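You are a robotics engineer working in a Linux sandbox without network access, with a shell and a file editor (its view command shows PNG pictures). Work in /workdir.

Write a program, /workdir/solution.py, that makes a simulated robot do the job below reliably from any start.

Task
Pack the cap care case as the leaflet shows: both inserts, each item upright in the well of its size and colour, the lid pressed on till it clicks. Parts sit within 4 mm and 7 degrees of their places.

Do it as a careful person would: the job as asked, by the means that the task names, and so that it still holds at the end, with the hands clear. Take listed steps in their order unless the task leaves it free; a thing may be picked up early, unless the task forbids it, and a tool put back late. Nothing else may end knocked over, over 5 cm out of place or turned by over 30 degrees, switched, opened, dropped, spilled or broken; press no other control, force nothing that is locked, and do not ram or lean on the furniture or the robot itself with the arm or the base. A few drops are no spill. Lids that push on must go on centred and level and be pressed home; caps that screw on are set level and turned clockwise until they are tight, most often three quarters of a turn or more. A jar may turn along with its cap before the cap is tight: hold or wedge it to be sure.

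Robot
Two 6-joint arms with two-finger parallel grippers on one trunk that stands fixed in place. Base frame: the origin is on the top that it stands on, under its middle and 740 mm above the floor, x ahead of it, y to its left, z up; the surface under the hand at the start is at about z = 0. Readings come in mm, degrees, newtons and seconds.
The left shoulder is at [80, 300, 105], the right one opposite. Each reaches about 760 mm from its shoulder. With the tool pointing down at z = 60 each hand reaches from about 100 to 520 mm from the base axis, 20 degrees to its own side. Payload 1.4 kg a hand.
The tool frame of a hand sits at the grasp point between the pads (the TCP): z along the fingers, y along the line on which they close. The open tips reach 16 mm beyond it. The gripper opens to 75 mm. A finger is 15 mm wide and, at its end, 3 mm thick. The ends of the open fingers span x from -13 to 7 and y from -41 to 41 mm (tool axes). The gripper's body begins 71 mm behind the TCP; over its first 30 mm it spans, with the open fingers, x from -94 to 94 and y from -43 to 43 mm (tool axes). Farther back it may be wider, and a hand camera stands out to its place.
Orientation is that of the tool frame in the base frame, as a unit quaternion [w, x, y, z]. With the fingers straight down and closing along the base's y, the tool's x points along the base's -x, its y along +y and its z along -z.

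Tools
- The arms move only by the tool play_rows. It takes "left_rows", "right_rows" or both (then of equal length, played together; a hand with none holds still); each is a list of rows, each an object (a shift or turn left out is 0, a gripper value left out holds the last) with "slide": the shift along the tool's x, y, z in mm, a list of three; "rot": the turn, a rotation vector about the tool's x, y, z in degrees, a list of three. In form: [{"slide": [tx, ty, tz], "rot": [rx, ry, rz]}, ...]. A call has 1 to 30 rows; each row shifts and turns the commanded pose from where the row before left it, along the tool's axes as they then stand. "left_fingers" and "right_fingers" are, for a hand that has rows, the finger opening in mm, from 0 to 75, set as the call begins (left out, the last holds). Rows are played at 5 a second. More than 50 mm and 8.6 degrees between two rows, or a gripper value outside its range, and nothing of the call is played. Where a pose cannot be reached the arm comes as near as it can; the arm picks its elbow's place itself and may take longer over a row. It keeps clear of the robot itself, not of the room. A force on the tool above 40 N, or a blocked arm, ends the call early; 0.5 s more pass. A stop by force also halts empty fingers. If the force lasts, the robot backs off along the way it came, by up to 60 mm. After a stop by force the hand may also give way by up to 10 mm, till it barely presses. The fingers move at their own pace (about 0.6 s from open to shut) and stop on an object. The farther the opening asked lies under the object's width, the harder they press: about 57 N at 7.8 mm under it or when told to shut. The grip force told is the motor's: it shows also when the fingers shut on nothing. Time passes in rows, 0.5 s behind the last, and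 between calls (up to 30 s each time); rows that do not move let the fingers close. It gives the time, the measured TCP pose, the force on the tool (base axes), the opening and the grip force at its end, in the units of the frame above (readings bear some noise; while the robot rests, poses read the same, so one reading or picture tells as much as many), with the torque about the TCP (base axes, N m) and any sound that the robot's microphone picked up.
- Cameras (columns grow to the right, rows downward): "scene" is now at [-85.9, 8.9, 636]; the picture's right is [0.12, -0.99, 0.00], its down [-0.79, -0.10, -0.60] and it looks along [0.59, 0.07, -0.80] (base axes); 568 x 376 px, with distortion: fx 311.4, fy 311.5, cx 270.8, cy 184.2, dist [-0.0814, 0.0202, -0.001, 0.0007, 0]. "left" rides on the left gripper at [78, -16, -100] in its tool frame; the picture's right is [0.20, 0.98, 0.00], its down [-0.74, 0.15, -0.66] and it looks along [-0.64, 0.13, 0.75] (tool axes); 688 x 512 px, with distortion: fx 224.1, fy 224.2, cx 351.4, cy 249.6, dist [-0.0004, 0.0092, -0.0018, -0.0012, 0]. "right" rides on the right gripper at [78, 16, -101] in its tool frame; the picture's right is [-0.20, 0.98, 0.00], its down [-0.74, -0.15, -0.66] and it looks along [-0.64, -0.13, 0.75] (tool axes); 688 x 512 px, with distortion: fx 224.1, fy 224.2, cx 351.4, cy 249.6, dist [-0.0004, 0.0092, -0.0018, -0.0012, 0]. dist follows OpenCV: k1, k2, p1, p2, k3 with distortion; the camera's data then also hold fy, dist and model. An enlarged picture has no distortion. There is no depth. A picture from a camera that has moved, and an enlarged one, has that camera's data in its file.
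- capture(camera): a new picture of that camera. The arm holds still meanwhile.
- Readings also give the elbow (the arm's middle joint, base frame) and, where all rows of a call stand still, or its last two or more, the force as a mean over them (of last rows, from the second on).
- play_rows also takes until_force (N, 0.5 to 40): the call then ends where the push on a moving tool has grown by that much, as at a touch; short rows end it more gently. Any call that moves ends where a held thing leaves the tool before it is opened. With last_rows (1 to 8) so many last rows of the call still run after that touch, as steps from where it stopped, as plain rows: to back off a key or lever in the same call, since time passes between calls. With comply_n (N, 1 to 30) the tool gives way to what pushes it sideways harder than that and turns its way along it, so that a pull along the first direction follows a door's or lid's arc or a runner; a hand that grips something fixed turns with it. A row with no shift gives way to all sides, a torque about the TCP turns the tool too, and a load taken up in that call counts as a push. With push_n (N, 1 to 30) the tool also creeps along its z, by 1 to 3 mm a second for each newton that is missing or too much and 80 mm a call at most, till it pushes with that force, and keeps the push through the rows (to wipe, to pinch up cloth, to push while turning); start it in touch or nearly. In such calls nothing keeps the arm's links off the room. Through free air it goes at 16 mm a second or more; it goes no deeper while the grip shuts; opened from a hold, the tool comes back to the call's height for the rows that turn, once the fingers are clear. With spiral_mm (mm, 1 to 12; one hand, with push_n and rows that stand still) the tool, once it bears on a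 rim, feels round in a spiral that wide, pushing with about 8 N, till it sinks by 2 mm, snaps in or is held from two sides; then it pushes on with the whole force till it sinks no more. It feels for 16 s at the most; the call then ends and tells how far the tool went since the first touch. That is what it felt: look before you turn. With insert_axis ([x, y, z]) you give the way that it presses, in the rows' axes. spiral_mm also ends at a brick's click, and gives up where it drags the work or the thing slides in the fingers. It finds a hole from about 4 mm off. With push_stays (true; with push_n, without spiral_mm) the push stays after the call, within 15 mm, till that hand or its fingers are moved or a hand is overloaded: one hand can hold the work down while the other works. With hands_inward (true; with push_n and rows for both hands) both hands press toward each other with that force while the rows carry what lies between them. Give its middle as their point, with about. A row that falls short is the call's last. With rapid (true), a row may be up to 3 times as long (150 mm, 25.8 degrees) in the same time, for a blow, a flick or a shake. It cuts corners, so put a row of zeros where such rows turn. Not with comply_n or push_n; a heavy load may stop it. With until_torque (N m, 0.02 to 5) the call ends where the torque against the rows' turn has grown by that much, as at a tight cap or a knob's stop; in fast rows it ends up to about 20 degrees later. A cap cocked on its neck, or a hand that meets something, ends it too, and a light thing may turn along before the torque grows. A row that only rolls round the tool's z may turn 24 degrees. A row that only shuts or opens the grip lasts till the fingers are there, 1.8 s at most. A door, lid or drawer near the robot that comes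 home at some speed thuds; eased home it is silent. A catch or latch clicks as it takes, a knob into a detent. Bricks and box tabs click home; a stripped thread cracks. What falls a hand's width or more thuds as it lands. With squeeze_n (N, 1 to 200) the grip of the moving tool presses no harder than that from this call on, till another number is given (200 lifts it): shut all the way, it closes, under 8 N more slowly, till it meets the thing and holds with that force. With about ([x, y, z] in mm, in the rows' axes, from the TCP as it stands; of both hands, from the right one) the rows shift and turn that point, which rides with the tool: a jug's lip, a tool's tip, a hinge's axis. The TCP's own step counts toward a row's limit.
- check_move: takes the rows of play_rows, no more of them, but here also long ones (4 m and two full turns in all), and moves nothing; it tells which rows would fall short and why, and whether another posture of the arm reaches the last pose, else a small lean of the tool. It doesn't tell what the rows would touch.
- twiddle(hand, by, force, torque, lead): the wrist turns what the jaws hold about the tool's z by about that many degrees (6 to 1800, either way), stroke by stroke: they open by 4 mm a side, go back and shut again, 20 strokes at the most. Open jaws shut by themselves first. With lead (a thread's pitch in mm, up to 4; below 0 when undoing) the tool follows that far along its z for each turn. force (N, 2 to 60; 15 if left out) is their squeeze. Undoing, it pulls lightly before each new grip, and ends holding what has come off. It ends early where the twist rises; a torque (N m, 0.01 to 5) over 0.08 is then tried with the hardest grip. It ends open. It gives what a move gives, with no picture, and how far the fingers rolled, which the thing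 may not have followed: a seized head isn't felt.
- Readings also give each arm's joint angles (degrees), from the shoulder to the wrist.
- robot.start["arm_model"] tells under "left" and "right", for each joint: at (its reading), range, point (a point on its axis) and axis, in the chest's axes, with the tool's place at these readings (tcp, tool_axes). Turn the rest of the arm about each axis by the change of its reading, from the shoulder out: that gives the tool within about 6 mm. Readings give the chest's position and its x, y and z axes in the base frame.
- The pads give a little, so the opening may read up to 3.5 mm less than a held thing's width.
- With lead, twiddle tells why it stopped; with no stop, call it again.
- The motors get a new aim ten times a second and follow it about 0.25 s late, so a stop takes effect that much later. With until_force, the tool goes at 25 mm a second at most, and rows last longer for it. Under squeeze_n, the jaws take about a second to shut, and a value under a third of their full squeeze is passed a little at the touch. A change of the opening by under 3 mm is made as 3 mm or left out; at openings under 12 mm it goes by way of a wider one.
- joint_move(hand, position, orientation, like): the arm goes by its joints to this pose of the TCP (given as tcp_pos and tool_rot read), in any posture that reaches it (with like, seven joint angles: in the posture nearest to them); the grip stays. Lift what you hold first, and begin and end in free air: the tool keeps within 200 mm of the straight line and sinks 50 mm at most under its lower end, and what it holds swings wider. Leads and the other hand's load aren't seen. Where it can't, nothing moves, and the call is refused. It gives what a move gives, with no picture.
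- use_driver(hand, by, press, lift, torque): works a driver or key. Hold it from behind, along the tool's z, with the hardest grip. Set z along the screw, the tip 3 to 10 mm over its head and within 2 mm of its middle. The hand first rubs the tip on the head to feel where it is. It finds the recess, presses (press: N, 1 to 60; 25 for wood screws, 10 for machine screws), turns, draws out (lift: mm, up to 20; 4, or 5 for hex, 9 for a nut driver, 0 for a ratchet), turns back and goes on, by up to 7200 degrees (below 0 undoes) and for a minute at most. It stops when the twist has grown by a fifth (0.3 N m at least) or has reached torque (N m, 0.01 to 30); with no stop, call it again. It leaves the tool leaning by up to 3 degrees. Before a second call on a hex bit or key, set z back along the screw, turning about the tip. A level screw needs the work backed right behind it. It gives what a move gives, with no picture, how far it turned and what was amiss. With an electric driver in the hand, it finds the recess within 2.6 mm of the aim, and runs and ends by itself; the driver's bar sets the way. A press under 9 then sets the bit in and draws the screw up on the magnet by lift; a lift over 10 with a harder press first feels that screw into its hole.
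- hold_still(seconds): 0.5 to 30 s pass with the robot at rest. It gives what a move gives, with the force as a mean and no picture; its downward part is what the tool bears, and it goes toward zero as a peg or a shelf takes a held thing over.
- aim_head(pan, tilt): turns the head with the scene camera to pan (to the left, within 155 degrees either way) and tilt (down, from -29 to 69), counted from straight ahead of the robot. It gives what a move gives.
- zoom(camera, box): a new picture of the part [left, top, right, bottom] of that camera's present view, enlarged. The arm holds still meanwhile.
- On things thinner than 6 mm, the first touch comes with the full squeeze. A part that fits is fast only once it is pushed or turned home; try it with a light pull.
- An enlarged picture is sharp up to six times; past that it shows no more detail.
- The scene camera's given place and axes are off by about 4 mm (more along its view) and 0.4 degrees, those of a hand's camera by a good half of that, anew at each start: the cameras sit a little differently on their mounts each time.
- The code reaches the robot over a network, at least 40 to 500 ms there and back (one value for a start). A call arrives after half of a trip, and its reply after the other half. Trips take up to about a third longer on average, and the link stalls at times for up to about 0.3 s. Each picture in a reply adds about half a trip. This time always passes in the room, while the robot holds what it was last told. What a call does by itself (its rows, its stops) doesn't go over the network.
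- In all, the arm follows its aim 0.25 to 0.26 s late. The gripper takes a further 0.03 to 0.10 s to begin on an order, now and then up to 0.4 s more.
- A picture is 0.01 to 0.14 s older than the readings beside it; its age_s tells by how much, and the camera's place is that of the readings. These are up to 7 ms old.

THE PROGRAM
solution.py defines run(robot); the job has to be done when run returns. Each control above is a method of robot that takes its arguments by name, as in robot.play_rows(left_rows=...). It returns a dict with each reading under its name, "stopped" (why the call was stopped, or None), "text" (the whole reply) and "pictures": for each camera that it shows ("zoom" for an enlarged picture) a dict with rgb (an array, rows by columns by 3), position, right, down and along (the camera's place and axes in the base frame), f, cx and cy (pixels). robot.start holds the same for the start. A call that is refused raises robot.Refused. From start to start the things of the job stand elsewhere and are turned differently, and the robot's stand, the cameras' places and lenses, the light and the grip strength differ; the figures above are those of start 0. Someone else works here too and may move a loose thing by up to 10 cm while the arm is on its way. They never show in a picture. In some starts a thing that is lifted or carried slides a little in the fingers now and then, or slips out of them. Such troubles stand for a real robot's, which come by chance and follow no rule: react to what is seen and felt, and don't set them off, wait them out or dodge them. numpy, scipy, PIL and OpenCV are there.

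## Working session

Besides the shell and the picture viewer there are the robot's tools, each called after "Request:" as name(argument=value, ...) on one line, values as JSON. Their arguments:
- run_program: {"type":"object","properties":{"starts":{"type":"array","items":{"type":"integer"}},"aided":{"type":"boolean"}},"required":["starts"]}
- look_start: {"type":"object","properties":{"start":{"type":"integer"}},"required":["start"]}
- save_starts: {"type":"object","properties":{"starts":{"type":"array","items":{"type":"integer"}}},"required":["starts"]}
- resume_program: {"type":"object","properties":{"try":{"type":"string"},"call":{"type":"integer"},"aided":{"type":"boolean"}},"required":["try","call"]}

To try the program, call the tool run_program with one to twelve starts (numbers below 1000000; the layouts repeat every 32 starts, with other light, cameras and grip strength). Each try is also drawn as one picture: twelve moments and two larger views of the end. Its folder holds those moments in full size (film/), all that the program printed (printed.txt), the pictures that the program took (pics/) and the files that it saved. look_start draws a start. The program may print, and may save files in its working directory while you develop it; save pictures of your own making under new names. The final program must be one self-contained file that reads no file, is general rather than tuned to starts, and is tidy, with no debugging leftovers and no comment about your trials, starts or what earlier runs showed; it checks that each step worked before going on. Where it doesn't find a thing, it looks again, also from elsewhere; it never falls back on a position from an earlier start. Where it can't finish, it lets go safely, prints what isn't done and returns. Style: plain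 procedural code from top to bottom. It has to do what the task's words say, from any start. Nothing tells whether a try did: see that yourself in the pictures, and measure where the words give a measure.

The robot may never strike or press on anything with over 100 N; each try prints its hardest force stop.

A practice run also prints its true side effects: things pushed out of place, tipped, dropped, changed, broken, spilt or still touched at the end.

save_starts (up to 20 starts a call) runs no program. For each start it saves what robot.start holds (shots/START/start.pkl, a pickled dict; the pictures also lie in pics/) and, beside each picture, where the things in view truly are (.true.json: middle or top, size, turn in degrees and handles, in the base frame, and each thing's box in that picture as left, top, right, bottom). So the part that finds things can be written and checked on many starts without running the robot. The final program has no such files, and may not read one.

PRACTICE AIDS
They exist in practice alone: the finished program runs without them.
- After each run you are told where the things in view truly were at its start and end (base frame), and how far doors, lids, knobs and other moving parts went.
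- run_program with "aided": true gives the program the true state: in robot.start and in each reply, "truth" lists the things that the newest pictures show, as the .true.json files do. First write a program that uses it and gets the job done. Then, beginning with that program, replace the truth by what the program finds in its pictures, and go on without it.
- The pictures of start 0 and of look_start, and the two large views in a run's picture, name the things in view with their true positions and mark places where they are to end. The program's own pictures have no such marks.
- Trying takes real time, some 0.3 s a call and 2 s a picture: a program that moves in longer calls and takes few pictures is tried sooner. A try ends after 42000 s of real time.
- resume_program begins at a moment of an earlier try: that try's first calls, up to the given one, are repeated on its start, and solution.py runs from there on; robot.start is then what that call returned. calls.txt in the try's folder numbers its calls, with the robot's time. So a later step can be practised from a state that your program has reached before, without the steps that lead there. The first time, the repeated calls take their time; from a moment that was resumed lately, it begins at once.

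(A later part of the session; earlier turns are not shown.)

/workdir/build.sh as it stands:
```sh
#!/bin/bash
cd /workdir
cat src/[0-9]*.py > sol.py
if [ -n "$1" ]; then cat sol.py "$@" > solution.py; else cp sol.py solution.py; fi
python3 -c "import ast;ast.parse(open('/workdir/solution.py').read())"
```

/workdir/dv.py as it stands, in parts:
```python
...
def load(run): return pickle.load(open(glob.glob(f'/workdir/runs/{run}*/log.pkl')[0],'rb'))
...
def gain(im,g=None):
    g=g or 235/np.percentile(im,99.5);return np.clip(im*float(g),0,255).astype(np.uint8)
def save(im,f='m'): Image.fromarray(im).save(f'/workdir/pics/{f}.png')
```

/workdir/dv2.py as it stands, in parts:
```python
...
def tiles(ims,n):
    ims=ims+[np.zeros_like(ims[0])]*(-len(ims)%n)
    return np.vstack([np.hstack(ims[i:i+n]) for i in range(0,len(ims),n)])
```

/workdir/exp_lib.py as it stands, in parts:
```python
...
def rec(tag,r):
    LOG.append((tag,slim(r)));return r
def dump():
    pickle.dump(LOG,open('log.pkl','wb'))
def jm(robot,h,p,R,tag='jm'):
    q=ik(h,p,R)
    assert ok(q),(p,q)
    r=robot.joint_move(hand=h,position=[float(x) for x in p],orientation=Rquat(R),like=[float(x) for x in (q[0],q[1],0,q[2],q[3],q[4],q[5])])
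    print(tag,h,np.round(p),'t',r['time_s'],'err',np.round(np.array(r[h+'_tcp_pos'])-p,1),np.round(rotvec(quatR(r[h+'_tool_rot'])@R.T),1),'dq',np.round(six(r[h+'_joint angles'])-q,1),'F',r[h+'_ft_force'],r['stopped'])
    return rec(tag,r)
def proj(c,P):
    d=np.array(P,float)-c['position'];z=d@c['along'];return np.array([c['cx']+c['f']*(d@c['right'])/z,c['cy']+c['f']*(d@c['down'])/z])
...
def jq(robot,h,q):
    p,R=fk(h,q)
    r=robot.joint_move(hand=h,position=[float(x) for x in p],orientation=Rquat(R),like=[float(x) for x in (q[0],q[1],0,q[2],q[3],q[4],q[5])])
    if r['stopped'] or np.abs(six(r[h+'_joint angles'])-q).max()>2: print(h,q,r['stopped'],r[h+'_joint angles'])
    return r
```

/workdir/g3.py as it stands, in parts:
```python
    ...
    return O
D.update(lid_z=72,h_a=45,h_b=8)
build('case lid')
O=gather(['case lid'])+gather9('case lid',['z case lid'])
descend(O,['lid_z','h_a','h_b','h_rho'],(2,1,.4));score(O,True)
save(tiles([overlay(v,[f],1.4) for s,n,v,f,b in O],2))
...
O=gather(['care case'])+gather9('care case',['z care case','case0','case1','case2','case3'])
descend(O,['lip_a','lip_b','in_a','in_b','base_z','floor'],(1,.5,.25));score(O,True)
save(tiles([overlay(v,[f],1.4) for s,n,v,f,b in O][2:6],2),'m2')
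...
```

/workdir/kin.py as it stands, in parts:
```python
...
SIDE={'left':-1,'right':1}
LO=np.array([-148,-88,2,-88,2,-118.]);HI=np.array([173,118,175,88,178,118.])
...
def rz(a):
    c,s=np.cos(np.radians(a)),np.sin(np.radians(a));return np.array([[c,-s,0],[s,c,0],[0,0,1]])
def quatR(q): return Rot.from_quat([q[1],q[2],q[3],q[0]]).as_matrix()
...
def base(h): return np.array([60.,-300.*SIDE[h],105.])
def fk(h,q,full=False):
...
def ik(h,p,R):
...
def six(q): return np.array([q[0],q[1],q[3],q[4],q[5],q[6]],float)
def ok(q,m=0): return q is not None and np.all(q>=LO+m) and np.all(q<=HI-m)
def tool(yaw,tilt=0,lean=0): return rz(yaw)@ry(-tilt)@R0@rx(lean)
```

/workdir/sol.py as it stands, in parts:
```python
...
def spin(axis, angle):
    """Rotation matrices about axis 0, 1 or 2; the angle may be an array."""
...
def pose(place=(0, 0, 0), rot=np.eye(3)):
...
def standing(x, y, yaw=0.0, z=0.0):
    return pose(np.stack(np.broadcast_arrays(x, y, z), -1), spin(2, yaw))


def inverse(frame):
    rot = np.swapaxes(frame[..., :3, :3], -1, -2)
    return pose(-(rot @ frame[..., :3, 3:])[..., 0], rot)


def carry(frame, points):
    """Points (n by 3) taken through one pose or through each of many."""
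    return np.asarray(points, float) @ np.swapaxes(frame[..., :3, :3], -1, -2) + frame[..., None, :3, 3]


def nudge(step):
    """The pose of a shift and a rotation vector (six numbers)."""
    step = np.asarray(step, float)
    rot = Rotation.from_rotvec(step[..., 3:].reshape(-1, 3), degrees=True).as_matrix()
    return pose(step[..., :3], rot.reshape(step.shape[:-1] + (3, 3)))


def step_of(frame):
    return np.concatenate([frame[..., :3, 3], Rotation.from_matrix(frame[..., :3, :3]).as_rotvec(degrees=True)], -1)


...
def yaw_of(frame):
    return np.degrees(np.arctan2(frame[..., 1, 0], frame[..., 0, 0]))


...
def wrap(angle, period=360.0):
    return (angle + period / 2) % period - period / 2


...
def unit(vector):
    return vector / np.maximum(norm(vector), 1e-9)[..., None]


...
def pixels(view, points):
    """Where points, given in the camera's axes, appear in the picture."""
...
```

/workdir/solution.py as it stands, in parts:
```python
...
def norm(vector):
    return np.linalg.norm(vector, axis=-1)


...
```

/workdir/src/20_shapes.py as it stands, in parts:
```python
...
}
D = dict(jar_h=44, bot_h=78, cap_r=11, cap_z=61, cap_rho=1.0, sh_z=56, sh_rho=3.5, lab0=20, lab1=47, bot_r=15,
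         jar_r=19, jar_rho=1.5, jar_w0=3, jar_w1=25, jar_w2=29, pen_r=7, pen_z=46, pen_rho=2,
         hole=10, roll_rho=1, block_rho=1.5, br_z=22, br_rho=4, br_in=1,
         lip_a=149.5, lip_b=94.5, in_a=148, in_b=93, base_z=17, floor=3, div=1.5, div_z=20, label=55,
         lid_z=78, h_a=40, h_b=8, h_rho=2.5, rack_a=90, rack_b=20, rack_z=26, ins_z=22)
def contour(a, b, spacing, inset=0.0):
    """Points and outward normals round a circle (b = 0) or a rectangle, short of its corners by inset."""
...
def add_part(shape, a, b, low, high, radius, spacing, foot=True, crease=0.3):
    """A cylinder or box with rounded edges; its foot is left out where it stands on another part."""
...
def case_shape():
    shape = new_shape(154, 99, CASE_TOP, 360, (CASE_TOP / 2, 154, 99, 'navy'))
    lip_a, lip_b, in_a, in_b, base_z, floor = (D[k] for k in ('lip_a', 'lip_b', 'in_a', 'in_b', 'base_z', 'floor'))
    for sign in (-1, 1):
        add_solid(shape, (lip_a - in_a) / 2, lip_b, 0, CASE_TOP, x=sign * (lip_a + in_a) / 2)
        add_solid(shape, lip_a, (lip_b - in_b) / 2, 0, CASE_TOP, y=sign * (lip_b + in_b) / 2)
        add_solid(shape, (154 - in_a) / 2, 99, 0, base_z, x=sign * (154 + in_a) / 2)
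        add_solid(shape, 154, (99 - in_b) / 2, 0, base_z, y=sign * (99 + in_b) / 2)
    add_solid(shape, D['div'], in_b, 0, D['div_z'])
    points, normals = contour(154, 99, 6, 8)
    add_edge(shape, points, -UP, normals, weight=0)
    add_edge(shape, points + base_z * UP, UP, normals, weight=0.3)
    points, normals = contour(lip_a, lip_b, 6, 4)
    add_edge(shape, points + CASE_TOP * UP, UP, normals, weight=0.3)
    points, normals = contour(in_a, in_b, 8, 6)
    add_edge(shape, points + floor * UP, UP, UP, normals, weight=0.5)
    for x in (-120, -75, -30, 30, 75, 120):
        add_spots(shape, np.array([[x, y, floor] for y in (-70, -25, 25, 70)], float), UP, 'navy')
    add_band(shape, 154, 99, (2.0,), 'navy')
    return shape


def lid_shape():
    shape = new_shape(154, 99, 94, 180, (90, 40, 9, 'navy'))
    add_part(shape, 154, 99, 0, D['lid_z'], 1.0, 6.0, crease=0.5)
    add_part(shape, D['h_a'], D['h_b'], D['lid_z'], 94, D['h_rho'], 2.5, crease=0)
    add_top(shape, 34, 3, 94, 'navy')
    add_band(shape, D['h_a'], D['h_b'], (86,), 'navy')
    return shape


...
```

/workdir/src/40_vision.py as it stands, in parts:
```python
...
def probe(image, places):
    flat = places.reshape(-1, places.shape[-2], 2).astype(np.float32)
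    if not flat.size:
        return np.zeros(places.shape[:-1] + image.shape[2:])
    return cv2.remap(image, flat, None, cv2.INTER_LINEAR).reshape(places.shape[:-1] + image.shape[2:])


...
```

View /workdir/pics/m.png

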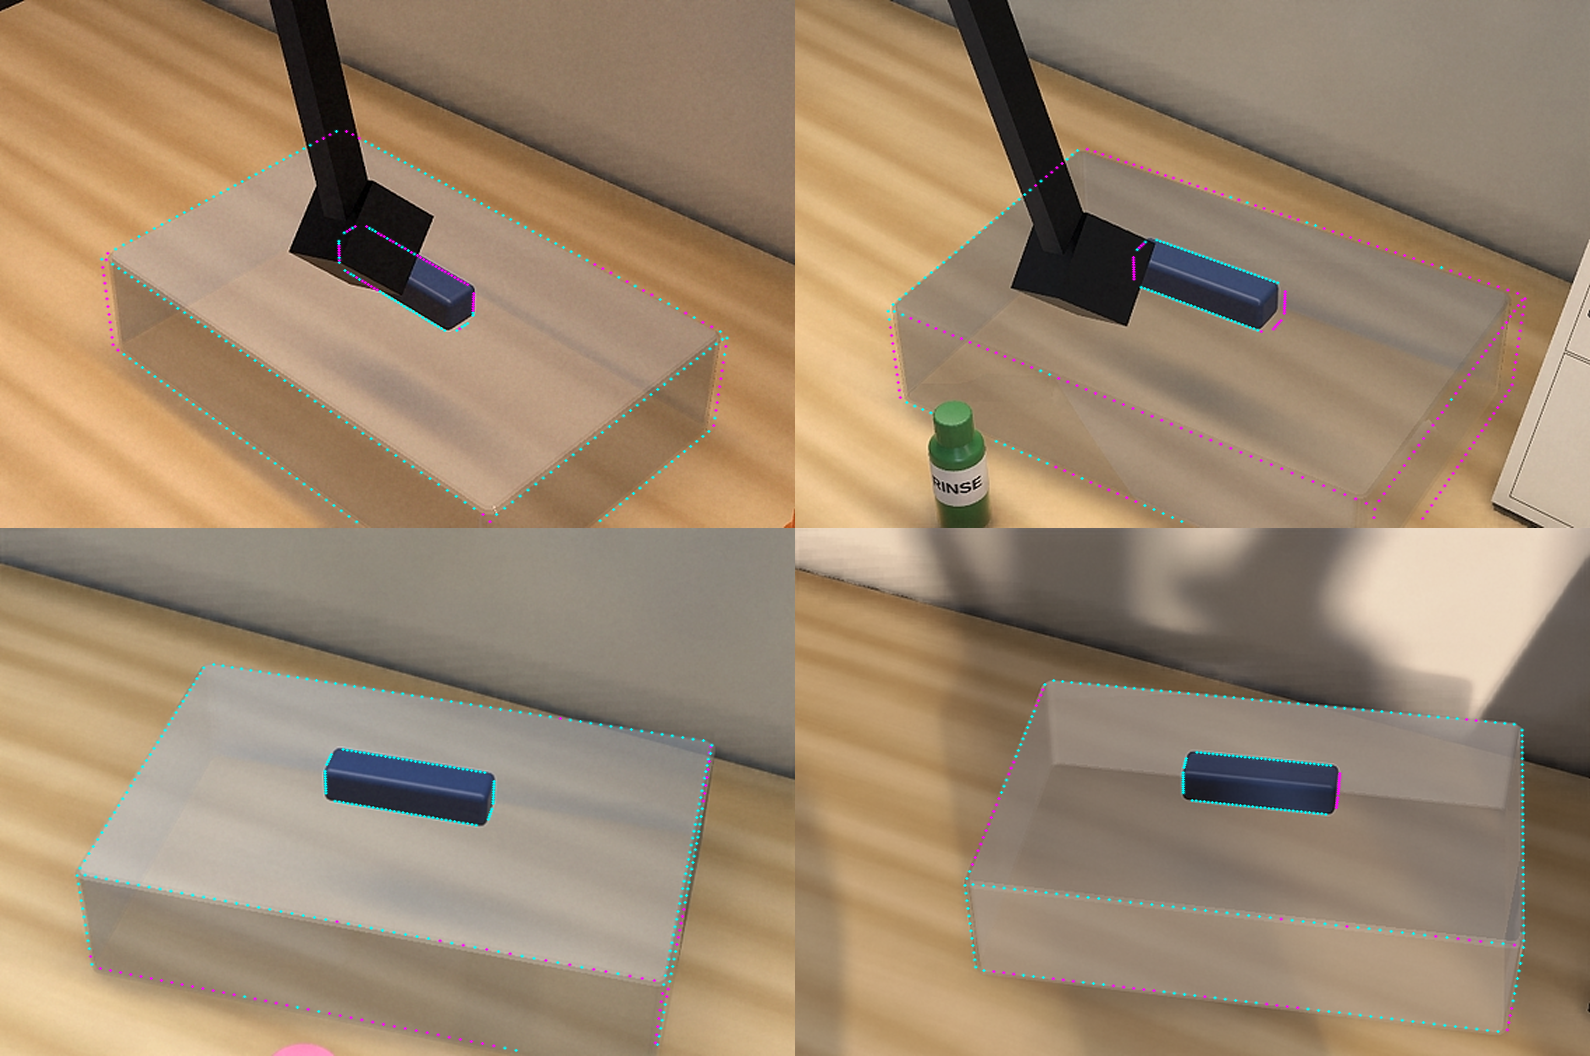

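View /workdir/pics/m2.png

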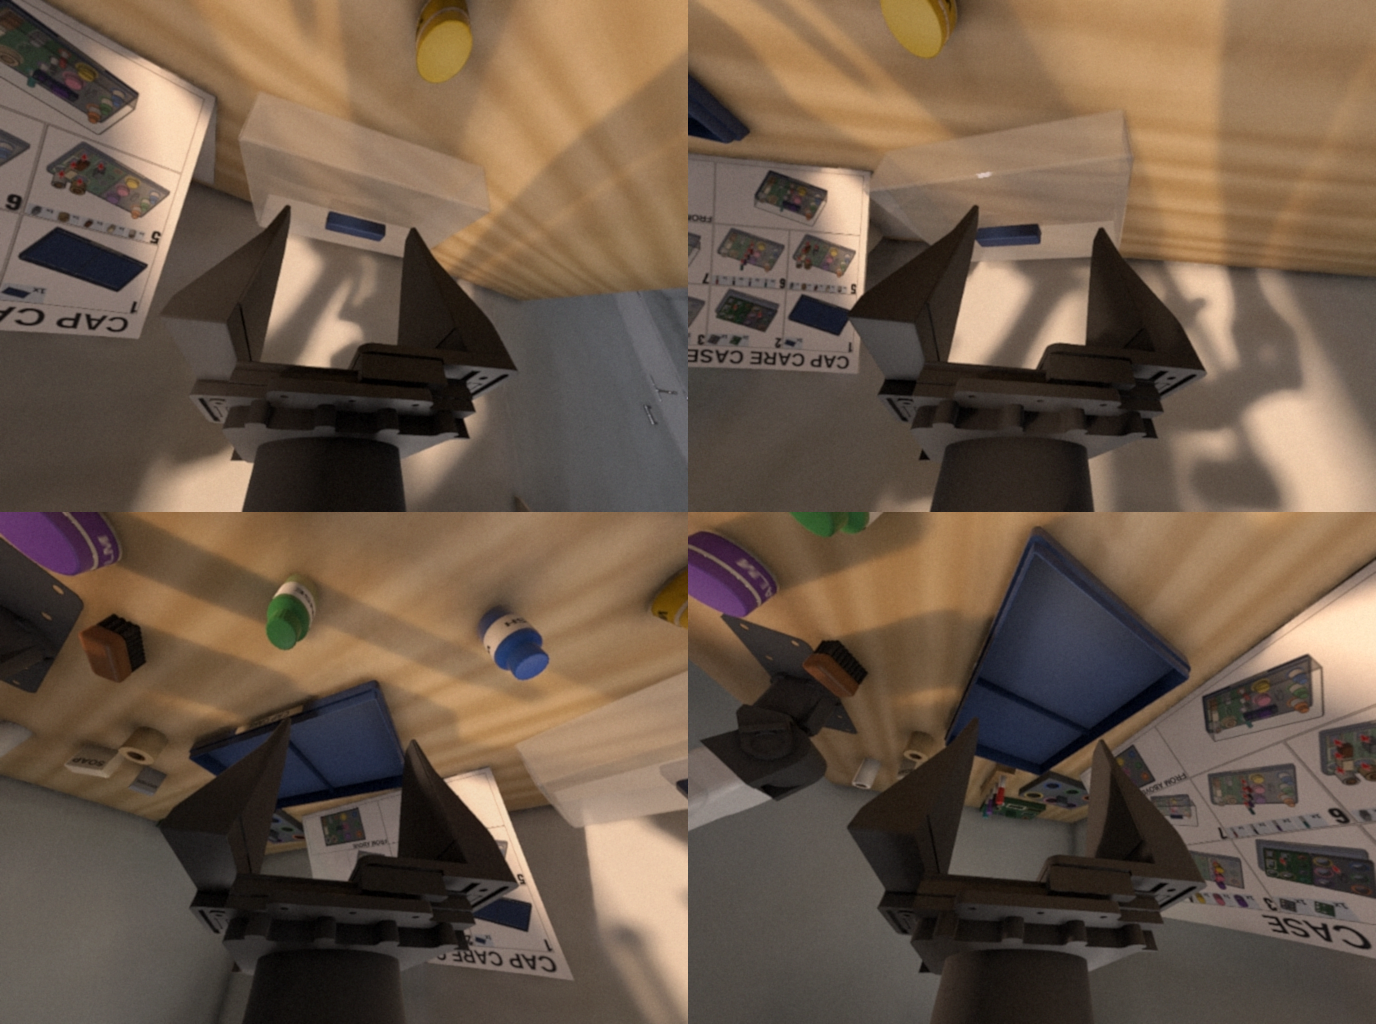

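```bash
cd /workdir && python3 - <<'EOF'
s=open('src/40_vision.py').read()
s=s.replace("""    flat = places.reshape(-1, places.shape[-2], 2).astype(np.float32)
    if not flat.size:
        return np.zeros(places.shape[:-1] + image.shape[2:])
""","""    if not places.size:
        return np.zeros(places.shape[:-1] + image.shape[2:])
    flat = places.reshape(-1, places.shape[-2], 2).astype(np.float32)
""")
open('src/40_vision.py','w').write(s)
s=open('src/20_shapes.py').read()
s=s.replace("add_part(shape, 154, 99, 0, D['lid_z'], 1.0, 6.0, crease=0.5)","add_part(shape, D['lid_a'], D['lid_b'], 0, D['lid_z'], D['lid_rho'], 6.0, crease=0.5)")
s=s.replace("D = dict(jar_h=44,","D = dict(lid_a=153, lid_b=98, lid_rho=1, base_a=154, base_b=99, jar_h=44,")
s=s.replace("points, normals = contour(154, 99, 6, 8)","points, normals = contour(D['base_a'], D['base_b'], 6, 8)")
open('src/20_shapes.py','w').write(s)
s=open('g3.py').read()
s=s.replace("D.update(lid_z=72,h_a=45,h_b=8)","D.update(lid_z=70,h_a=45,h_b=10,h_rho=3.5)").replace("['lid_z','h_a','h_b','h_rho'],(2,1,.4)","['lid_z','lid_a','lid_b','lid_rho'],(1,.4)").replace("'base_z','floor']","'base_z','floor','base_a','base_b']")
open('g3.py','w').write(s)
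EOF
./build.sh; time python3 g3.py
```

```text
1 0.607 {'lid_z': 70, 'lid_a': 153, 'lid_b': 97, 'lid_rho': 0}
0.4 0.614 {'lid_z': 70.0, 'lid_a': 153.0, 'lid_b': 96.6, 'lid_rho': 0.0}
1 0.736 {'lip_a': 149, 'lip_b': 94, 'in_a': 152, 'in_b': 94, 'base_z': 18, 'floor': 3, 'base_a': 155, 'base_b': 102}
0.5 0.743 {'lip_a': 149.0, 'lip_b': 94.0, 'in_a': 152.0, 'in_b': 94.0, 'base_z': 18.5, 'floor': 2.0, 'base_a': 155.0, 'base_b': 101.5}
0.25 0.743 {'lip_a': 149.0, 'lip_b': 94.0, 'in_a': 152.0, 'in_b': 94.0, 'base_z': 18.2, 'floor': 1.5, 'base_a': 155.0, 'base_b': 101.8}
1.5 0.668 {'ins_z': 20.5}
0.7 0.683 {'ins_z': 19.1}
0.3 0.696 {'ins_z': 18.5}
1.5 0.711 {'rack_a': 90.0, 'rack_b': 20.0, 'rack_z': 24.5}
0.7 0.75 {'rack_a': 90.7, 'rack_b': 20.0, 'rack_z': 23.8}
0.3 0.759 {'rack_a': 90.4, 'rack_b': 19.7, 'rack_z': 23.5}
1.5 0.838 {'br_z': 22.0, 'br_rho': 5.5, 'br_in': 1.0}
0.7 0.85 {'br_z': 21.3, 'br_rho': 6.2, 'br_in': 1.0}
0.3 0.85 {'br_z': 21.3, 'br_rho': 6.2, 'br_in': 1.0}
1.5 0.816 {'block_rho': 1.5}
0.7 0.816 {'block_rho': 1.5}
0.3 0.82 {'block_rho': 1.5}
1.5 0.808 {'hole': 10.0, 'roll_rho': 1.0}
0.7 0.816 {'hole': 10.0, 'roll_rho': 1.7}
0.3 0.817 {'hole': 10.0, 'roll_rho': 1.4}
1.5 0.869 {'pen_r': 7.0, 'pen_z': 46.0, 'pen_rho': 2.0}
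0.7 0.869 {'pen_r': 7.0, 'pen_z': 46.0, 'pen_rho': 2.0}
0.3 0.873 {'pen_r': 7.0, 'pen_z': 46.3, 'pen_rho': 2.0}
real	0m28.337s
user	0m28.280s
sys	0m0.296s
```

View /workdir/pics/m2.png

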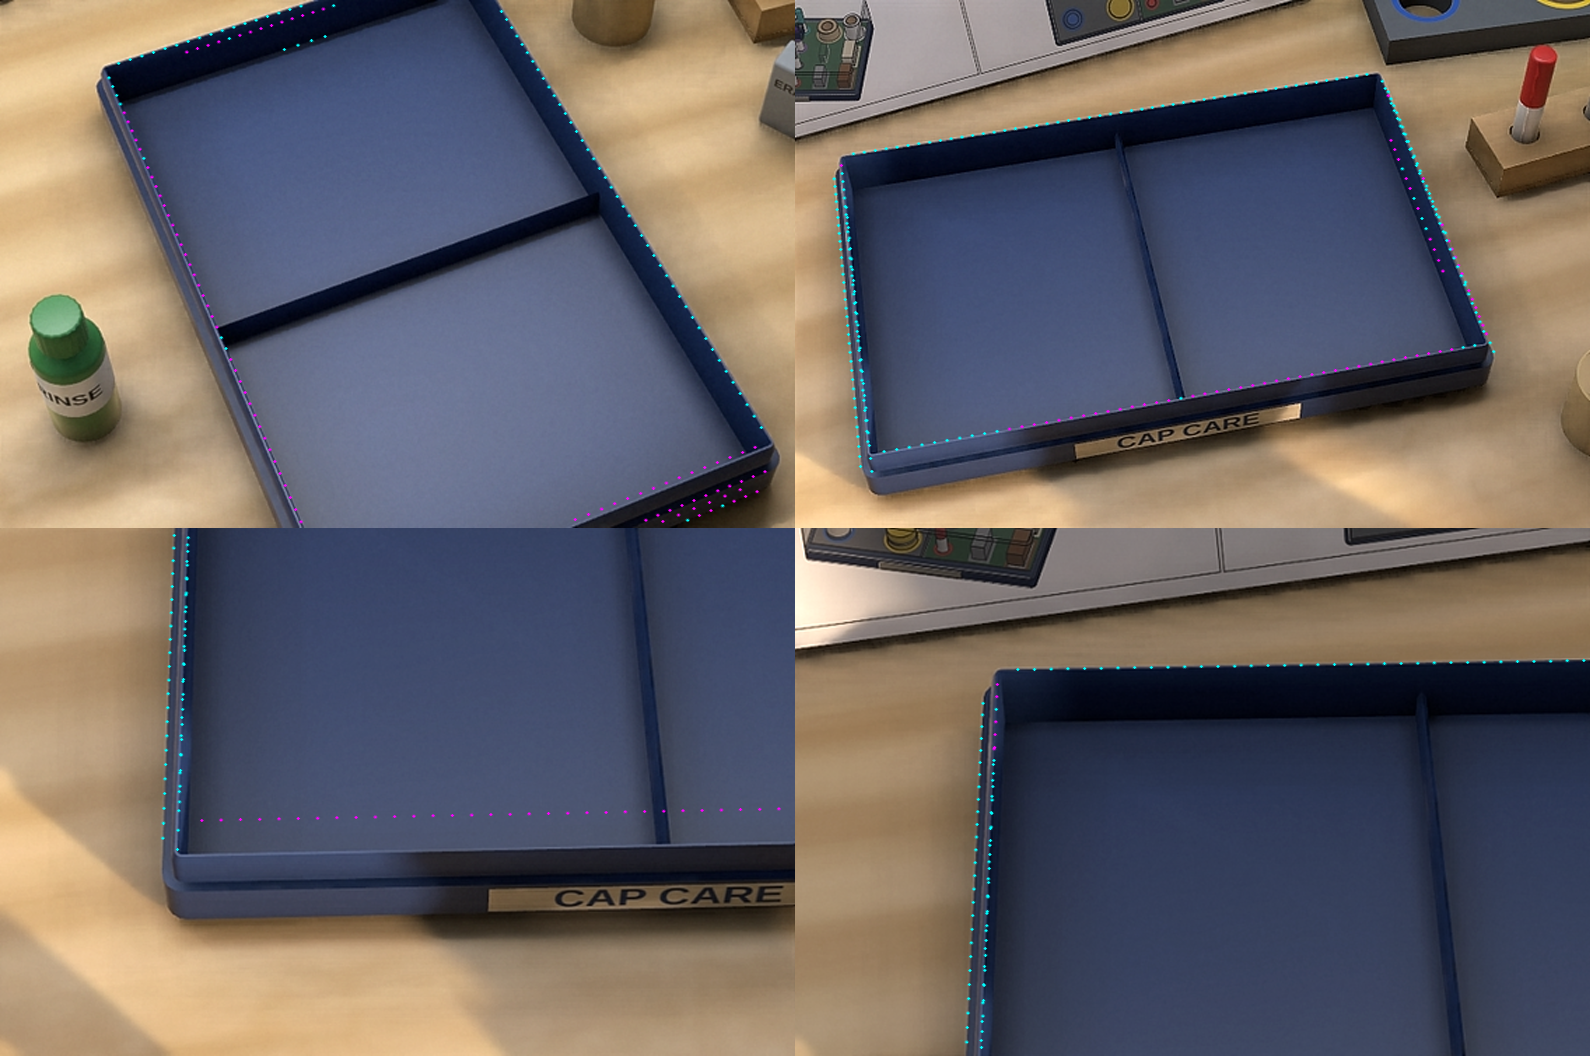

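```bash
cd /workdir
python3 - <<'EOF'
from dv import *
import json
for s in (4,31,25,7):
    T=json.load(open(glob.glob(f'shots/{s}/pics/*scene.true.json')[0]))
    T=T if isinstance(T,list) else T.get('things',T)
    print(s,[(t['name'],t['centre'],t['yaw']) for t in T if 'case' in t['name'] or 'insert' in t['name']])
EOF
cat > e6.py <<'EOF'
def hzoom(robot,h,P,r,mag,tag):
    c0=robot.start['pictures'][h];s=robot.start
    R0_,p0=quatR(s[h+'_tool_rot']),np.array(s[h+'_tcp_pos']);R1,p1=quatR(r[h+'_tool_rot']),np.array(r[h+'_tcp_pos'])
    c=dict(c0);M=R1@R0_.T;c['position']=p1+M@(np.array(c0['position'])-p0)
    for k in ('right','down','along'): c[k]=M@np.array(c0[k])
    u=proj(c,P);w,hh=344/mag,256/mag;u=np.clip(u,[w,hh],[688-w,512-hh])
    return rec(tag,robot.zoom(camera=h,box=[float(u[0]-w),float(u[1]-hh),float(u[0]+w),float(u[1]+hh)]))
def run(robot):
    s=rec('start',robot.start);c=s['pictures']['scene'];TT={t['name']:t for t in s['truth']};rec('truth',TT)
    for h in SIDE:
        q=six(s[h+'_joint angles'])
        jq(robot,h,np.array([q[0],-10,72,80,90,q[5]]));jq(robot,h,np.array([0,-35,72,55,90,0.]));r=jq(robot,h,np.array([0,-35,50,10,90,0.]))
    for pan in (45,-45):
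        robot.aim_head(pan=pan,tilt=55);rec(f'wide{pan}',robot.capture(camera='scene'))
    h='left';jq(robot,h,np.array([0,-35,72,55,90,0.]))
    p=np.array([210.,150,330]);cam=np.array([-80,30,640.]);d=(p-cam)/np.linalg.norm(p-cam)
    robot.aim_head(pan=float(np.degrees(np.arctan2(p[1],p[0]+160))),tilt=float(np.degrees(np.arcsin(-d[2]))))
    for ax in (1,0):
        best=None
        e1=np.cross(d,[0,0,1]);e1/=np.linalg.norm(e1);e2=np.cross(d,e1)
        for sg in (1,-1):
            for a in np.radians(np.arange(0,360,10)):
                z=np.cos(a)*e1+np.sin(a)*e2
                R=np.array([np.cross(sg*d,z),sg*d,z]).T if ax==1 else np.array([sg*d,np.cross(z,sg*d),z]).T
                q=ik(h,p+R@[0,0,40],R)
                if ok(q,5):
                    m=np.min(np.minimum(q-LO,HI-q))
                    if best is None or m>best[0]: best=(m,R,q)
        print(ax,best[0],best[2]);R=best[1]
        r=jm(robot,h,p+R@[0,0,40],R,f'gp{ax}')
        for op in (75,38,10):
            r=rec(f'go{ax}_{op}',robot.play_rows(left_rows=[{}]*4,left_fingers=op))
            w,hh=284/1000*c['f'],188/1000*c['f']
            rec(f'g{ax}_{op}',robot.zoom(camera='scene',box=[c['cx']-w,c['cy']-hh,c['cx']+w,c['cy']+hh]))
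            if ax==1: rec(f'own{op}',robot.capture(camera='left'))
        jq(robot,h,np.array([20,-20,72,70,90,0.]))
    t=TT['care case'];C=np.array(t['centre'])*[1,1,0];Rc=rz(t['yaw'])
    robot.play_rows(left_rows=[{}]*3,left_fingers=75)
    for i,(loc,off,tilt) in enumerate([((-150,-95,20),(0,0),0),((-150,-95,20),(-70,60),10),((0,-95,20),(0,0),0),((-150,95,20),(-60,0),10),((0,0,10),(-120,90),20),((0,-95,10),(-110,0),20)]):
        P=C+Rc@loc;eye=P*[1,1,0]+[off[0],off[1],0]
        b=base(h);yaw=np.degrees(np.arctan2(P[1]-b[1],P[0]-b[0]));R=tool(yaw,tilt)
        p=eye-(R@[78,-16,-100])*[1,1,0]+[0,0,115]
        if not ok(ik(h,p,R)): print('no',i,p);continue
        r=jm(robot,h,p,R,f'cp{i}');hzoom(robot,h,P,r,4,f'c{i}')
        if i in (3,4): rec(f'cw{i}',robot.capture(camera=h))
    dump()
EOF
cat kin.py exp_lib.py e6.py > solution.py
```

```text
4 [('care case', [335.0, 140.0, 16.0], -90.0), ('grey insert', [518.0, -176.0, 21.0], -86.0), ('green insert', [517.0, -344.0, 21.0], -91.0)]
31 [('care case', [292.0, 41.0, 16.0], 44.0), ('grey insert', [595.0, -276.0, 21.0], -82.0), ('green insert', [510.0, -450.0, 21.0], -90.0)]
25 [('care case', [343.0, -254.0, 16.0], -89.0), ('grey insert', [558.0, -587.0, 21.0], -92.0), ('green insert', [510.0, -750.0, 21.0], -90.0)]
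7 [('care case', [235.0, 140.0, 16.0], -90.0), ('grey insert', [410.0, -175.0, 21.0], -90.0), ('green insert', [428.0, -350.0, 21.0], -93.0)]
```

Request:
run_program(starts=[7], aided=true)

```text
start 7: the program crashed; ended at 22 s after 24 calls; force stops 0; side effects: none; picture: runs/011_start7/film.png
truly, at the start (base frame, mm): care case middle [235.0, 140.0, 16.0], turned -90.0 degrees; grey insert middle [410.0, -175.0, 21.0], turned -90.0 degrees; wash bottle middle [372.0, 223.0, 39.0], turned -163.0 degrees; rinse bottle middle [338.0, 352.0, 39.0], turned 157.0 degrees; proofer bottle middle [122.0, 505.0, 39.0], turned 160.0 degrees; wax jar middle [231.0, 365.0, 22.0], turned -122.0 degrees; paste jar middle [385.0, 286.0, 22.0], turned 120.0 degrees; balm jar middle [236.0, 517.0, 22.0], turned -163.0 degrees; green insert middle [428.0, -350.0, 21.0], turned -93.0 degrees; red fabric pen middle [267.0, -117.0, 44.0], turned -94.0 degrees; black fabric pen middle [264.0, -162.0, 44.0], turned -94.0 degrees; purple fabric pen middle [261.0, -207.0, 44.0], turned -94.0 degrees; teal fabric pen middle [259.0, -252.0, 44.0], turned -94.0 degrees; suede eraser middle [390.0, -18.0, 22.0], turned -47.0 degrees; sweatband tape middle [-9.0, -231.0, 21.0], turned 159.0 degrees; felt brush middle [133.0, -77.0, 22.0], turned 78.0 degrees
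truly, at the end (base frame, mm): care case middle [235.0, 140.0, 16.0], turned -90.0 degrees; grey insert middle [410.0, -175.0, 21.0], turned -90.0 degrees; wash bottle middle [372.0, 223.0, 39.0], turned -163.0 degrees; rinse bottle middle [338.0, 352.0, 39.0], turned 157.0 degrees; proofer bottle middle [122.0, 505.0, 39.0], turned 160.0 degrees; wax jar middle [231.0, 365.0, 22.0], turned -122.0 degrees; paste jar middle [385.0, 286.0, 22.0], turned 120.0 degrees; balm jar middle [236.0, 517.0, 22.0], turned -163.0 degrees; green insert middle [428.0, -350.0, 21.0], turned -93.0 degrees; red fabric pen middle [267.0, -117.0, 44.0], turned -94.0 degrees; black fabric pen middle [264.0, -162.0, 44.0], turned -94.0 degrees; purple fabric pen middle [261.0, -207.0, 44.0], turned -94.0 degrees; teal fabric pen middle [259.0, -252.0, 44.0], turned -94.0 degrees; suede eraser middle [390.0, -18.0, 22.0], turned -47.0 degrees; felt brush middle [133.0, -77.0, 22.0], turned 78.0 degrees; stain soap middle [174.0, -189.0, 22.0], turned 41.0 degrees
1 32.552918372635325 [ 11.10401081 -55.44708163 141.52886412  -6.90179214  41.15563859
  53.27391711]
gp1 left [230. 115. 335.] t 14.8 err [2.  0.7 0.8] [-0.   0.2  0.2] dq [-0.4  0.4 -0.3  0.  -0.2  0.1] F [-0.3, -0.6, 3.3] None
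0 34.3699861628682 [ 25.1197579  -53.63001384 126.66037748  27.81363801  41.04625038
 -53.13528859]
Traceback (most recent call last):
  File "solution.py", line 95, in run
    r=jm(robot,h,p+R@[0,0,40],R,f'gp{ax}')
  File "solution.py", line 52, in jm
    r=robot.joint_move(hand=h,position=[float(x) for x in p],orientation=Rquat(R),like=[float(x) for x in (q[0],q[1],0,q[2],q[3],q[4],q[5])])
Refused: it found no way there; nothing moved
```

```bash
cd /workdir && cat > src/30_arm.py <<'EOF'
# ---------------------------------------------------------------- the arms

HANDS = {'left': -1, 'right': 1}
LOW = np.array([-148.0, -88, 2, -88, 2, -118])
HIGH = np.array([173.0, 118, 175, 88, 178, 118])
WRIST_TO_TCP = np.array([44.0, 0.0, 166.3])
DOWN = np.diag([-1.0, 1.0, -1.0])
UPPER_ARM, FOREARM, FOREARM_CRANK = 264.0, np.hypot(245, 60), np.arctan2(60, 245)


def arm_base(hand):
    return np.array([60.0, -300.0 * HANDS[hand], 105.0])


def links(hand, joints):
    """The poses of the five links and of the tool, for one set of joint angles or for many."""
    side, q = HANDS[hand], np.moveaxis(np.asarray(joints, float), -1, 0)
    turret = pose(arm_base(hand), spin(2, side * q[0]))
    upper = turret @ pose([20, 0, 0], spin(1, q[1]))
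    fore = upper @ pose([0, 0, UPPER_ARM], spin(1, q[2] - 90))
    wrist = fore @ pose([245, 0, 60], spin(1, q[3] - 90))
    neck = wrist @ pose([0, 0, -74], DOWN @ spin(0, side * (q[4] - 90)))
    return turret, upper, fore, wrist, neck, neck @ pose(rot=spin(2, side * q[5])) @ pose(WRIST_TO_TCP)


def tool_of(hand, joints):
    return links(hand, joints)[-1]


def joints_of(hand, tool):
    """The joint angles for tool poses; out of reach, the elbow's angle falls under its limit."""
    side, rot = HANDS[hand], tool[..., :3, :3]
    centre = tool[..., :3, 3] - rot @ WRIST_TO_TCP - arm_base(hand)
    swing = np.degrees(np.arctan2(centre[..., 1], centre[..., 0]))
    rot = spin(2, -swing) @ rot
    lean = np.degrees(np.arcsin(np.clip(-rot[..., 1, 2], -1, 1)))
    pitch = np.degrees(np.arctan2(-rot[..., 0, 2], -rot[..., 2, 2]))
    rest = np.swapaxes(spin(1, pitch) @ DOWN @ spin(0, lean), -1, -2) @ rot
    out = norm(centre[..., :2]) - 20 + 74 * np.sin(np.radians(pitch))
    up = centre[..., 2] + 74 * np.cos(np.radians(pitch))
    cosine = (out ** 2 + up ** 2 - UPPER_ARM ** 2 - FOREARM ** 2) / (2 * UPPER_ARM * FOREARM)
    bend = np.arccos(np.clip(cosine, -1, 1))
    shoulder = np.degrees(np.arctan2(out, up) - np.arctan2(FOREARM * np.sin(bend), UPPER_ARM + FOREARM * np.cos(bend)))
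    elbow = np.degrees(bend + FOREARM_CRANK)
    return np.stack([side * swing, shoulder, np.where(cosine > 1, -100 * cosine, elbow),
                     wrap(pitch + 180 - shoulder - elbow), 90 + side * lean, side * yaw_of(rest)], -1)


def slack(joints):
    """How many degrees the joints stay short of their limits and the elbow short of straight."""
    return np.minimum(joints - np.maximum(LOW, [-148, -88, 24, -88, 12, -118]), np.minimum(HIGH, [173, 118, 175, 88, 168, 118]) - joints).min(-1)


def grip_turn(yaw, tilt):
    """The tool's axes: fingers down and closing across yaw, then tilted toward yaw about the line they close on."""
    return spin(2, yaw) @ spin(1, -np.asarray(tilt, float)) @ DOWN


def tool_read(reply, hand):
    w, x, y, z = reply[hand + '_tool_rot']
    return pose(reply[hand + '_tcp_pos'], Rotation.from_quat([x, y, z, w]).as_matrix())


def joint_line(hand, start, goal, length=40.0, angle=7.0):
    """Joint angles from start to goal, in steps that move the tool by that length and angle at most."""
    tools = tool_of(hand, np.linspace(start, goal, 25))
    steps = step_of(inverse(tools[:-1]) @ tools[1:])
    count = 24 * max(norm(steps[:, :3]).max() / length, norm(steps[:, 3:]).max() / angle)
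    return np.linspace(start, goal, int(count) + 2)[1:]


EOF
./build.sh; cat > xl.py <<'EOF'

import pickle
LOG=[];CMD={};LAST={}
def rec(tag,r): LOG.append((tag,r));return r
def dump(): pickle.dump(LOG,open('log.pkl','wb'))
def init(robot):
    rec('start',robot.start);LAST['r']=robot.start
    for h in HANDS: CMD[h]=tool_read(robot.start,h)
def play(robot,h,tools,**kw):
    tools=np.array(tools)
    for i in range(0,len(tools),30):
        part=tools[i:i+30];st=step_of(inverse(np.concatenate([CMD[h][None],part[:-1]]))@part)
        r=getattr(robot,'play_rows')(**{h+'_rows':[dict(slide=s[:3].tolist(),rot=s[3:].tolist()) for s in st]},**kw)
        CMD[h]=part[-1];LAST['r']=r
        if r['stopped']: CMD[h]=tool_read(r,h);print('STOP',r['stopped']);break
    return r
def goq(robot,h,*qs,**kw):
    q=joints_of(h,CMD[h]);path=[]
    for g in qs: path+=list(joint_line(h,q,np.array(g,float)));q=np.array(g,float)
    r=play(robot,h,tool_of(h,np.array(path)),**kw)
    e=step_of(inverse(CMD[h])@tool_read(r,h))
    print(h,len(path),'rows t',r['time_s'],'err',np.round(e,1))
    return r
def line(robot,h,T,L=20,**kw):
    s=step_of(inverse(CMD[h])@T);n=int(max(norm(s[:3])/L,norm(s[3:])/7))+1
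    return play(robot,h,CMD[h]@nudge(np.linspace(0,1,n+1)[1:,None]*s),**kw)
PARK=np.array([0,-35,50,10,90,0.]);READY=np.array([0,-20,72,80,90,0.])
def park(robot):
    for h in HANDS:
        q=joints_of(h,CMD[h]);goq(robot,h,[q[0],-10,72,80,90,q[5]],[q[0],-35,72,60,90,0],PARK)
def hzoom(robot,h,P,mag,tag):
    c=robot.start['pictures'][h];M=inverse(tool_read(robot.start,h))@pose(c['position'],np.array([c['right'],c['down'],c['along']]).T)
    u=pixels(c,carry(inverse(tool_read(LAST['r'],h)@M),[P]))[0];w,hh=344/mag,256/mag;u=np.clip(u,[w,hh],[688-w,512-hh])
    return rec(tag,robot.zoom(camera=h,box=[float(u[0]-w),float(u[1]-hh),float(u[0]+w),float(u[1]+hh)]))
def szoom(robot,f,tag,P=None):
    c=robot.start['pictures']['scene']
    if P is not None: robot.aim_head(pan=float(np.degrees(np.arctan2(P[1],P[0]+160))),tilt=float(min(68,np.degrees(np.arctan2(640-P[2],np.hypot(P[0]+160,P[1])-80)))))
    w,hh=284/f*c['f'],188/f*c['f']
    return rec(tag,robot.zoom(camera='scene',box=[c['cx']-w,c['cy']-hh,c['cx']+w,c['cy']+hh]))
def tpose(t): return standing(t['centre'][0],t['centre'][1],t['yaw'],t['foot_top_z'][0])
EOF
cat > e6.py <<'EOF'
def run(robot):
  try:
    init(robot);TT={t['name']:t for t in robot.start['truth']};rec('truth',TT);park(robot)
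    for pan in (45,-45):
        robot.aim_head(pan=pan,tilt=55);rec(f'wide{pan}',robot.capture(camera='scene'))
    h='left'
    p=np.array([210.,150,330]);cam=np.array([-80,30,640.]);d=unit(p-cam)
    for ax in (1,0):
        e1=unit(np.cross(d,[0,0,1]));e2=np.cross(d,e1);C=[]
        for sg in (1,-1):
            for a in np.radians(np.arange(0,360,10)):
                z=np.cos(a)*e1+np.sin(a)*e2
                R=np.array([np.cross(sg*d,z),sg*d,z]).T if ax==1 else np.array([sg*d,np.cross(z,sg*d),z]).T
                C.append(pose(p+R@[0,0,40],R))
        Q=joints_of(h,np.array(C));q=Q[np.argmax(slack(Q))]
        goq(robot,h,[20,-35,72,55,90,0],q)
        for op in (75,38,10):
            rec(f'go{ax}_{op}',play(robot,h,[CMD[h]]*4,left_fingers=op))
            szoom(robot,1000,f'g{ax}_{op}',p if op==75 else None)
            if ax==1: rec(f'own{op}',robot.capture(camera='left'))
    t=TT['care case'];C=tpose(t)
    goq(robot,h,[20,-20,72,70,90,0],left_fingers=75)
    for i,(loc,off,tilt) in enumerate([((-150,-95,20),(0,0),0),((-150,-95,20),(-40,90),10),((0,-95,20),(0,0),0),((-150,95,20),(-60,0),10),((0,0,10),(-120,90),20),((0,-95,10),(-90,0),20)]):
        P=carry(C,[loc])[0];eye=P*[1,1,0]+[off[0],off[1],0]
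        b=arm_base(h);R=grip_turn(np.degrees(np.arctan2(P[1]-b[1],P[0]-b[0]+80)),tilt)
        q=joints_of(h,pose(eye-(R@[78,-16,-100])*[1,1,0]+[0,0,115],R))
        if slack(q)<0 or norm(eye[:2]-b[:2])<90: print('no',i,q);continue
        rec(f'cp{i}',goq(robot,h,q));hzoom(robot,h,P,4,f'c{i}')
        if i in (3,4): rec(f'cw{i}',robot.capture(camera=h))
  finally: dump()
EOF
./build.sh xl.py e6.py; python3 - <<'EOF'
from sol import *
import kin
r=np.random.default_rng(0);Q=r.uniform([-80,-30,30,-60,30,-110],[80,60,150,80,150,110],(1000,6))
for h in HANDS:
    T=tool_of(h,Q);e=np.abs(joints_of(h,T)-Q).max(1);print((e<1e-6).mean(),np.abs(kin.fk(h,Q[0])[0]-T[0,:3,3]).max())
EOF
```

```text
0.978 0.0
0.978 0.0
```

Request:
run_program(starts=[7], aided=true)

```text
start 7: the program ran to its end; ended at 43 s after 34 calls; force stops 0; side effects: none; picture: runs/012_start7/film.png
truly, at the start (base frame, mm): care case middle [235.0, 140.0, 16.0], turned -90.0 degrees; grey insert middle [410.0, -175.0, 21.0], turned -90.0 degrees; wash bottle middle [372.0, 223.0, 39.0], turned -163.0 degrees; rinse bottle middle [338.0, 352.0, 39.0], turned 157.0 degrees; proofer bottle middle [122.0, 505.0, 39.0], turned 160.0 degrees; wax jar middle [231.0, 365.0, 22.0], turned -122.0 degrees; paste jar middle [385.0, 286.0, 22.0], turned 120.0 degrees; balm jar middle [236.0, 517.0, 22.0], turned -163.0 degrees; green insert middle [428.0, -350.0, 21.0], turned -93.0 degrees; red fabric pen middle [267.0, -117.0, 44.0], turned -94.0 degrees; black fabric pen middle [264.0, -162.0, 44.0], turned -94.0 degrees; purple fabric pen middle [261.0, -207.0, 44.0], turned -94.0 degrees; teal fabric pen middle [259.0, -252.0, 44.0], turned -94.0 degrees; suede eraser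 middle [390.0, -18.0, 22.0], turned -47.0 degrees; sweatband tape middle [-9.0, -231.0, 21.0], turned 159.0 degrees; felt brush middle [133.0, -77.0, 22.0], turned 78.0 degrees
truly, at the end (base frame, mm): care case middle [235.0, 140.0, 16.0], turned -90.0 degrees; grey insert middle [410.0, -175.0, 21.0], turned -90.0 degrees; wash bottle middle [372.0, 223.0, 39.0], turned -163.0 degrees; rinse bottle middle [338.0, 352.0, 39.0], turned 157.0 degrees; proofer bottle middle [122.0, 505.0, 39.0], turned 160.0 degrees; wax jar middle [231.0, 365.0, 22.0], turned -122.0 degrees; paste jar middle [385.0, 286.0, 22.0], turned 120.0 degrees; green insert middle [428.0, -350.0, 21.0], turned -93.0 degrees; red fabric pen middle [267.0, -117.0, 44.0], turned -94.0 degrees; black fabric pen middle [264.0, -162.0, 44.0], turned -94.0 degrees; purple fabric pen middle [261.0, -207.0, 44.0], turned -94.0 degrees; teal fabric pen middle [259.0, -252.0, 44.0], turned -94.0 degrees; suede eraser middle [390.0, -18.0, 22.0], turned -47.0 degrees; felt brush middle [133.0, -77.0, 22.0], turned 78.0 degrees; stain soap middle [174.0, -189.0, 22.0], turned 41.0 degrees; lint refill middle [192.0, -305.0, 30.0], turned 36.0 degrees
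left 24 rows t 5.4 err [ 4.8 -1.5 -1.2 -0.   0.2  0.2]
right 24 rows t 10.7 err [ 1.4 -1.4  0.5 -0.   0.1  0.2]
left 52 rows t 21.6 err [-395.9 -162.2 -231.2  -42.9  -91.5   30.3]
left 21 rows t 29.8 err [-175.9  307.2 -365.7 -117.5  -40.1  -29. ]
left 13 rows t 37.3 err [-178.8  195.9 -303.7  -30.6  -89.3  -48. ]
no 0 [  0.46378894 -15.24868183 120.01020679  75.23847505  90.
  -3.11254543]
no 1 [-30.83398379 -24.26422896 124.85126607  71.13610028  84.36842793
 -34.00251844]
left 10 rows t 38.4 err [ 196.8  289.2 -610.8  -29.8 -138.2  -71.8]
left 8 rows t 40.7 err [  -4.1  305.1 -422.6   59.1 -120.7  -83.8]
no 4 [ 36.68073028 -27.19300177 127.30281068  59.9488722   91.5630946
   4.29966731]
left 10 rows t 43.1 err [ -49.6  355.4 -625.8  -40.6 -140.4  -67.3]
```

```bash
cd /workdir && python3 - <<'EOF'
from dv2 import *
L=load('012')
for t,r in L:
    if t in('go1_75','go0_75','cp2'): print(t,[l for l in r['text'].split('\n') if not l.startswith('right_')][:14])
D_=dict(L)
save(tiles([gain(D_[k]['pictures']['scene']['rgb']) for k in ('wide45','wide-45')],2))
EOF
cat runs/012_start7/calls.txt | head -14
```

```text
go1_75 ['time_s: 23.0', 'left_tcp_pos: [236.7, 439.2, 697.9]', 'left_tool_rot: [0.892, -0.355, 0.257, -0.106]', 'left_ft_force: [0.2, 0.5, 1.5]', 'left_mean force: [-0.2, 0.19, 0.65]', 'left_moment: [0.0, -0.03, -0.04]', 'left_opening: 75.0', 'left_finger_force: 0.0', 'left_joint angles: [130.5, -30.4, 0.0, 66.0, -87.6, 91.8, -117.8]', 'left_elbow: [134.0, 387.0, 333.0]', "left joints allow a turn about the tool's z of: [0.0, 0.0]", 'chest position: [0.1, 0.0, 104.9]', 'chest axes: [[1.0, 0.0, 0.0], [0.0, 1.0, 0.0], [0.0, 0.0, 1.0]]', 'head pan, tilt: [-45.0, 54.9]']
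go0_75 ['time_s: 31.6', 'left_tcp_pos: [224.9, 445.5, 709.6]', 'left_tool_rot: [0.891, -0.367, 0.257, -0.076]', 'left_ft_force: [-0.5, 0.1, 0.3]', 'left_mean force: [-0.22, 0.52, -1.05]', 'left_moment: [0.02, -0.01, 0.02]', 'left_opening: 75.0', 'left_finger_force: 0.0', 'left_joint angles: [125.9, -25.0, 0.0, 57.2, -85.4, 93.3, -117.7]', 'left_elbow: [114.0, 374.0, 344.1]', "left joints allow a turn about the tool's z of: [0.0, -30.0]", 'chest position: [0.1, 0.0, 104.9]', 'chest axes: [[1.0, 0.0, 0.0], [0.0, 1.0, 0.0], [0.0, 0.0, 1.0]]', 'head pan, tilt: [22.0, 44.3]']
cp2 ['time_s: 38.4', 'left_tcp_pos: [271.8, 439.8, 725.8]', 'left_tool_rot: [0.862, -0.34, 0.342, -0.157]', 'left_ft_force: [-1.3, 1.9, 0.9]', 'left_moment: [-0.05, -0.01, -0.11]', 'left_opening: 74.8', 'left_finger_force: 0.1', 'left_joint angles: [128.0, -8.5, 0.0, 17.0, -64.9, 104.7, -115.2]', 'left_elbow: [71.8, 315.0, 366.1]', 'left hand out of reach, approached as far as the arm can: row 2 (row 2: joint 6 at its end (1 is at the shoulder); short by 15.0 mm and 3.0 degrees)', "left joints allow a turn about the tool's z of: [0.0, -250.0]", 'chest position: [0.1, 0.0, 104.9]', 'chest axes: [[1.0, 0.0, 0.0], [0.0, 1.0, 0.0], [0.0, 0.0, 1.0]]', 'head pan, tilt: [22.0, 44.3]']
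1 5.4 s play_rows
2 10.7 s play_rows
3 12.2 s aim_head
4 12.3 s capture
5 14.4 s aim_head
6 14.5 s capture
7 20.8 s play_rows
8 21.6 s play_rows
9 23.0 s play_rows
10 24.8 s aim_head
11 24.9 s zoom
12 25.0 s capture
13 26.8 s play_rows
14 26.9 s zoom
```

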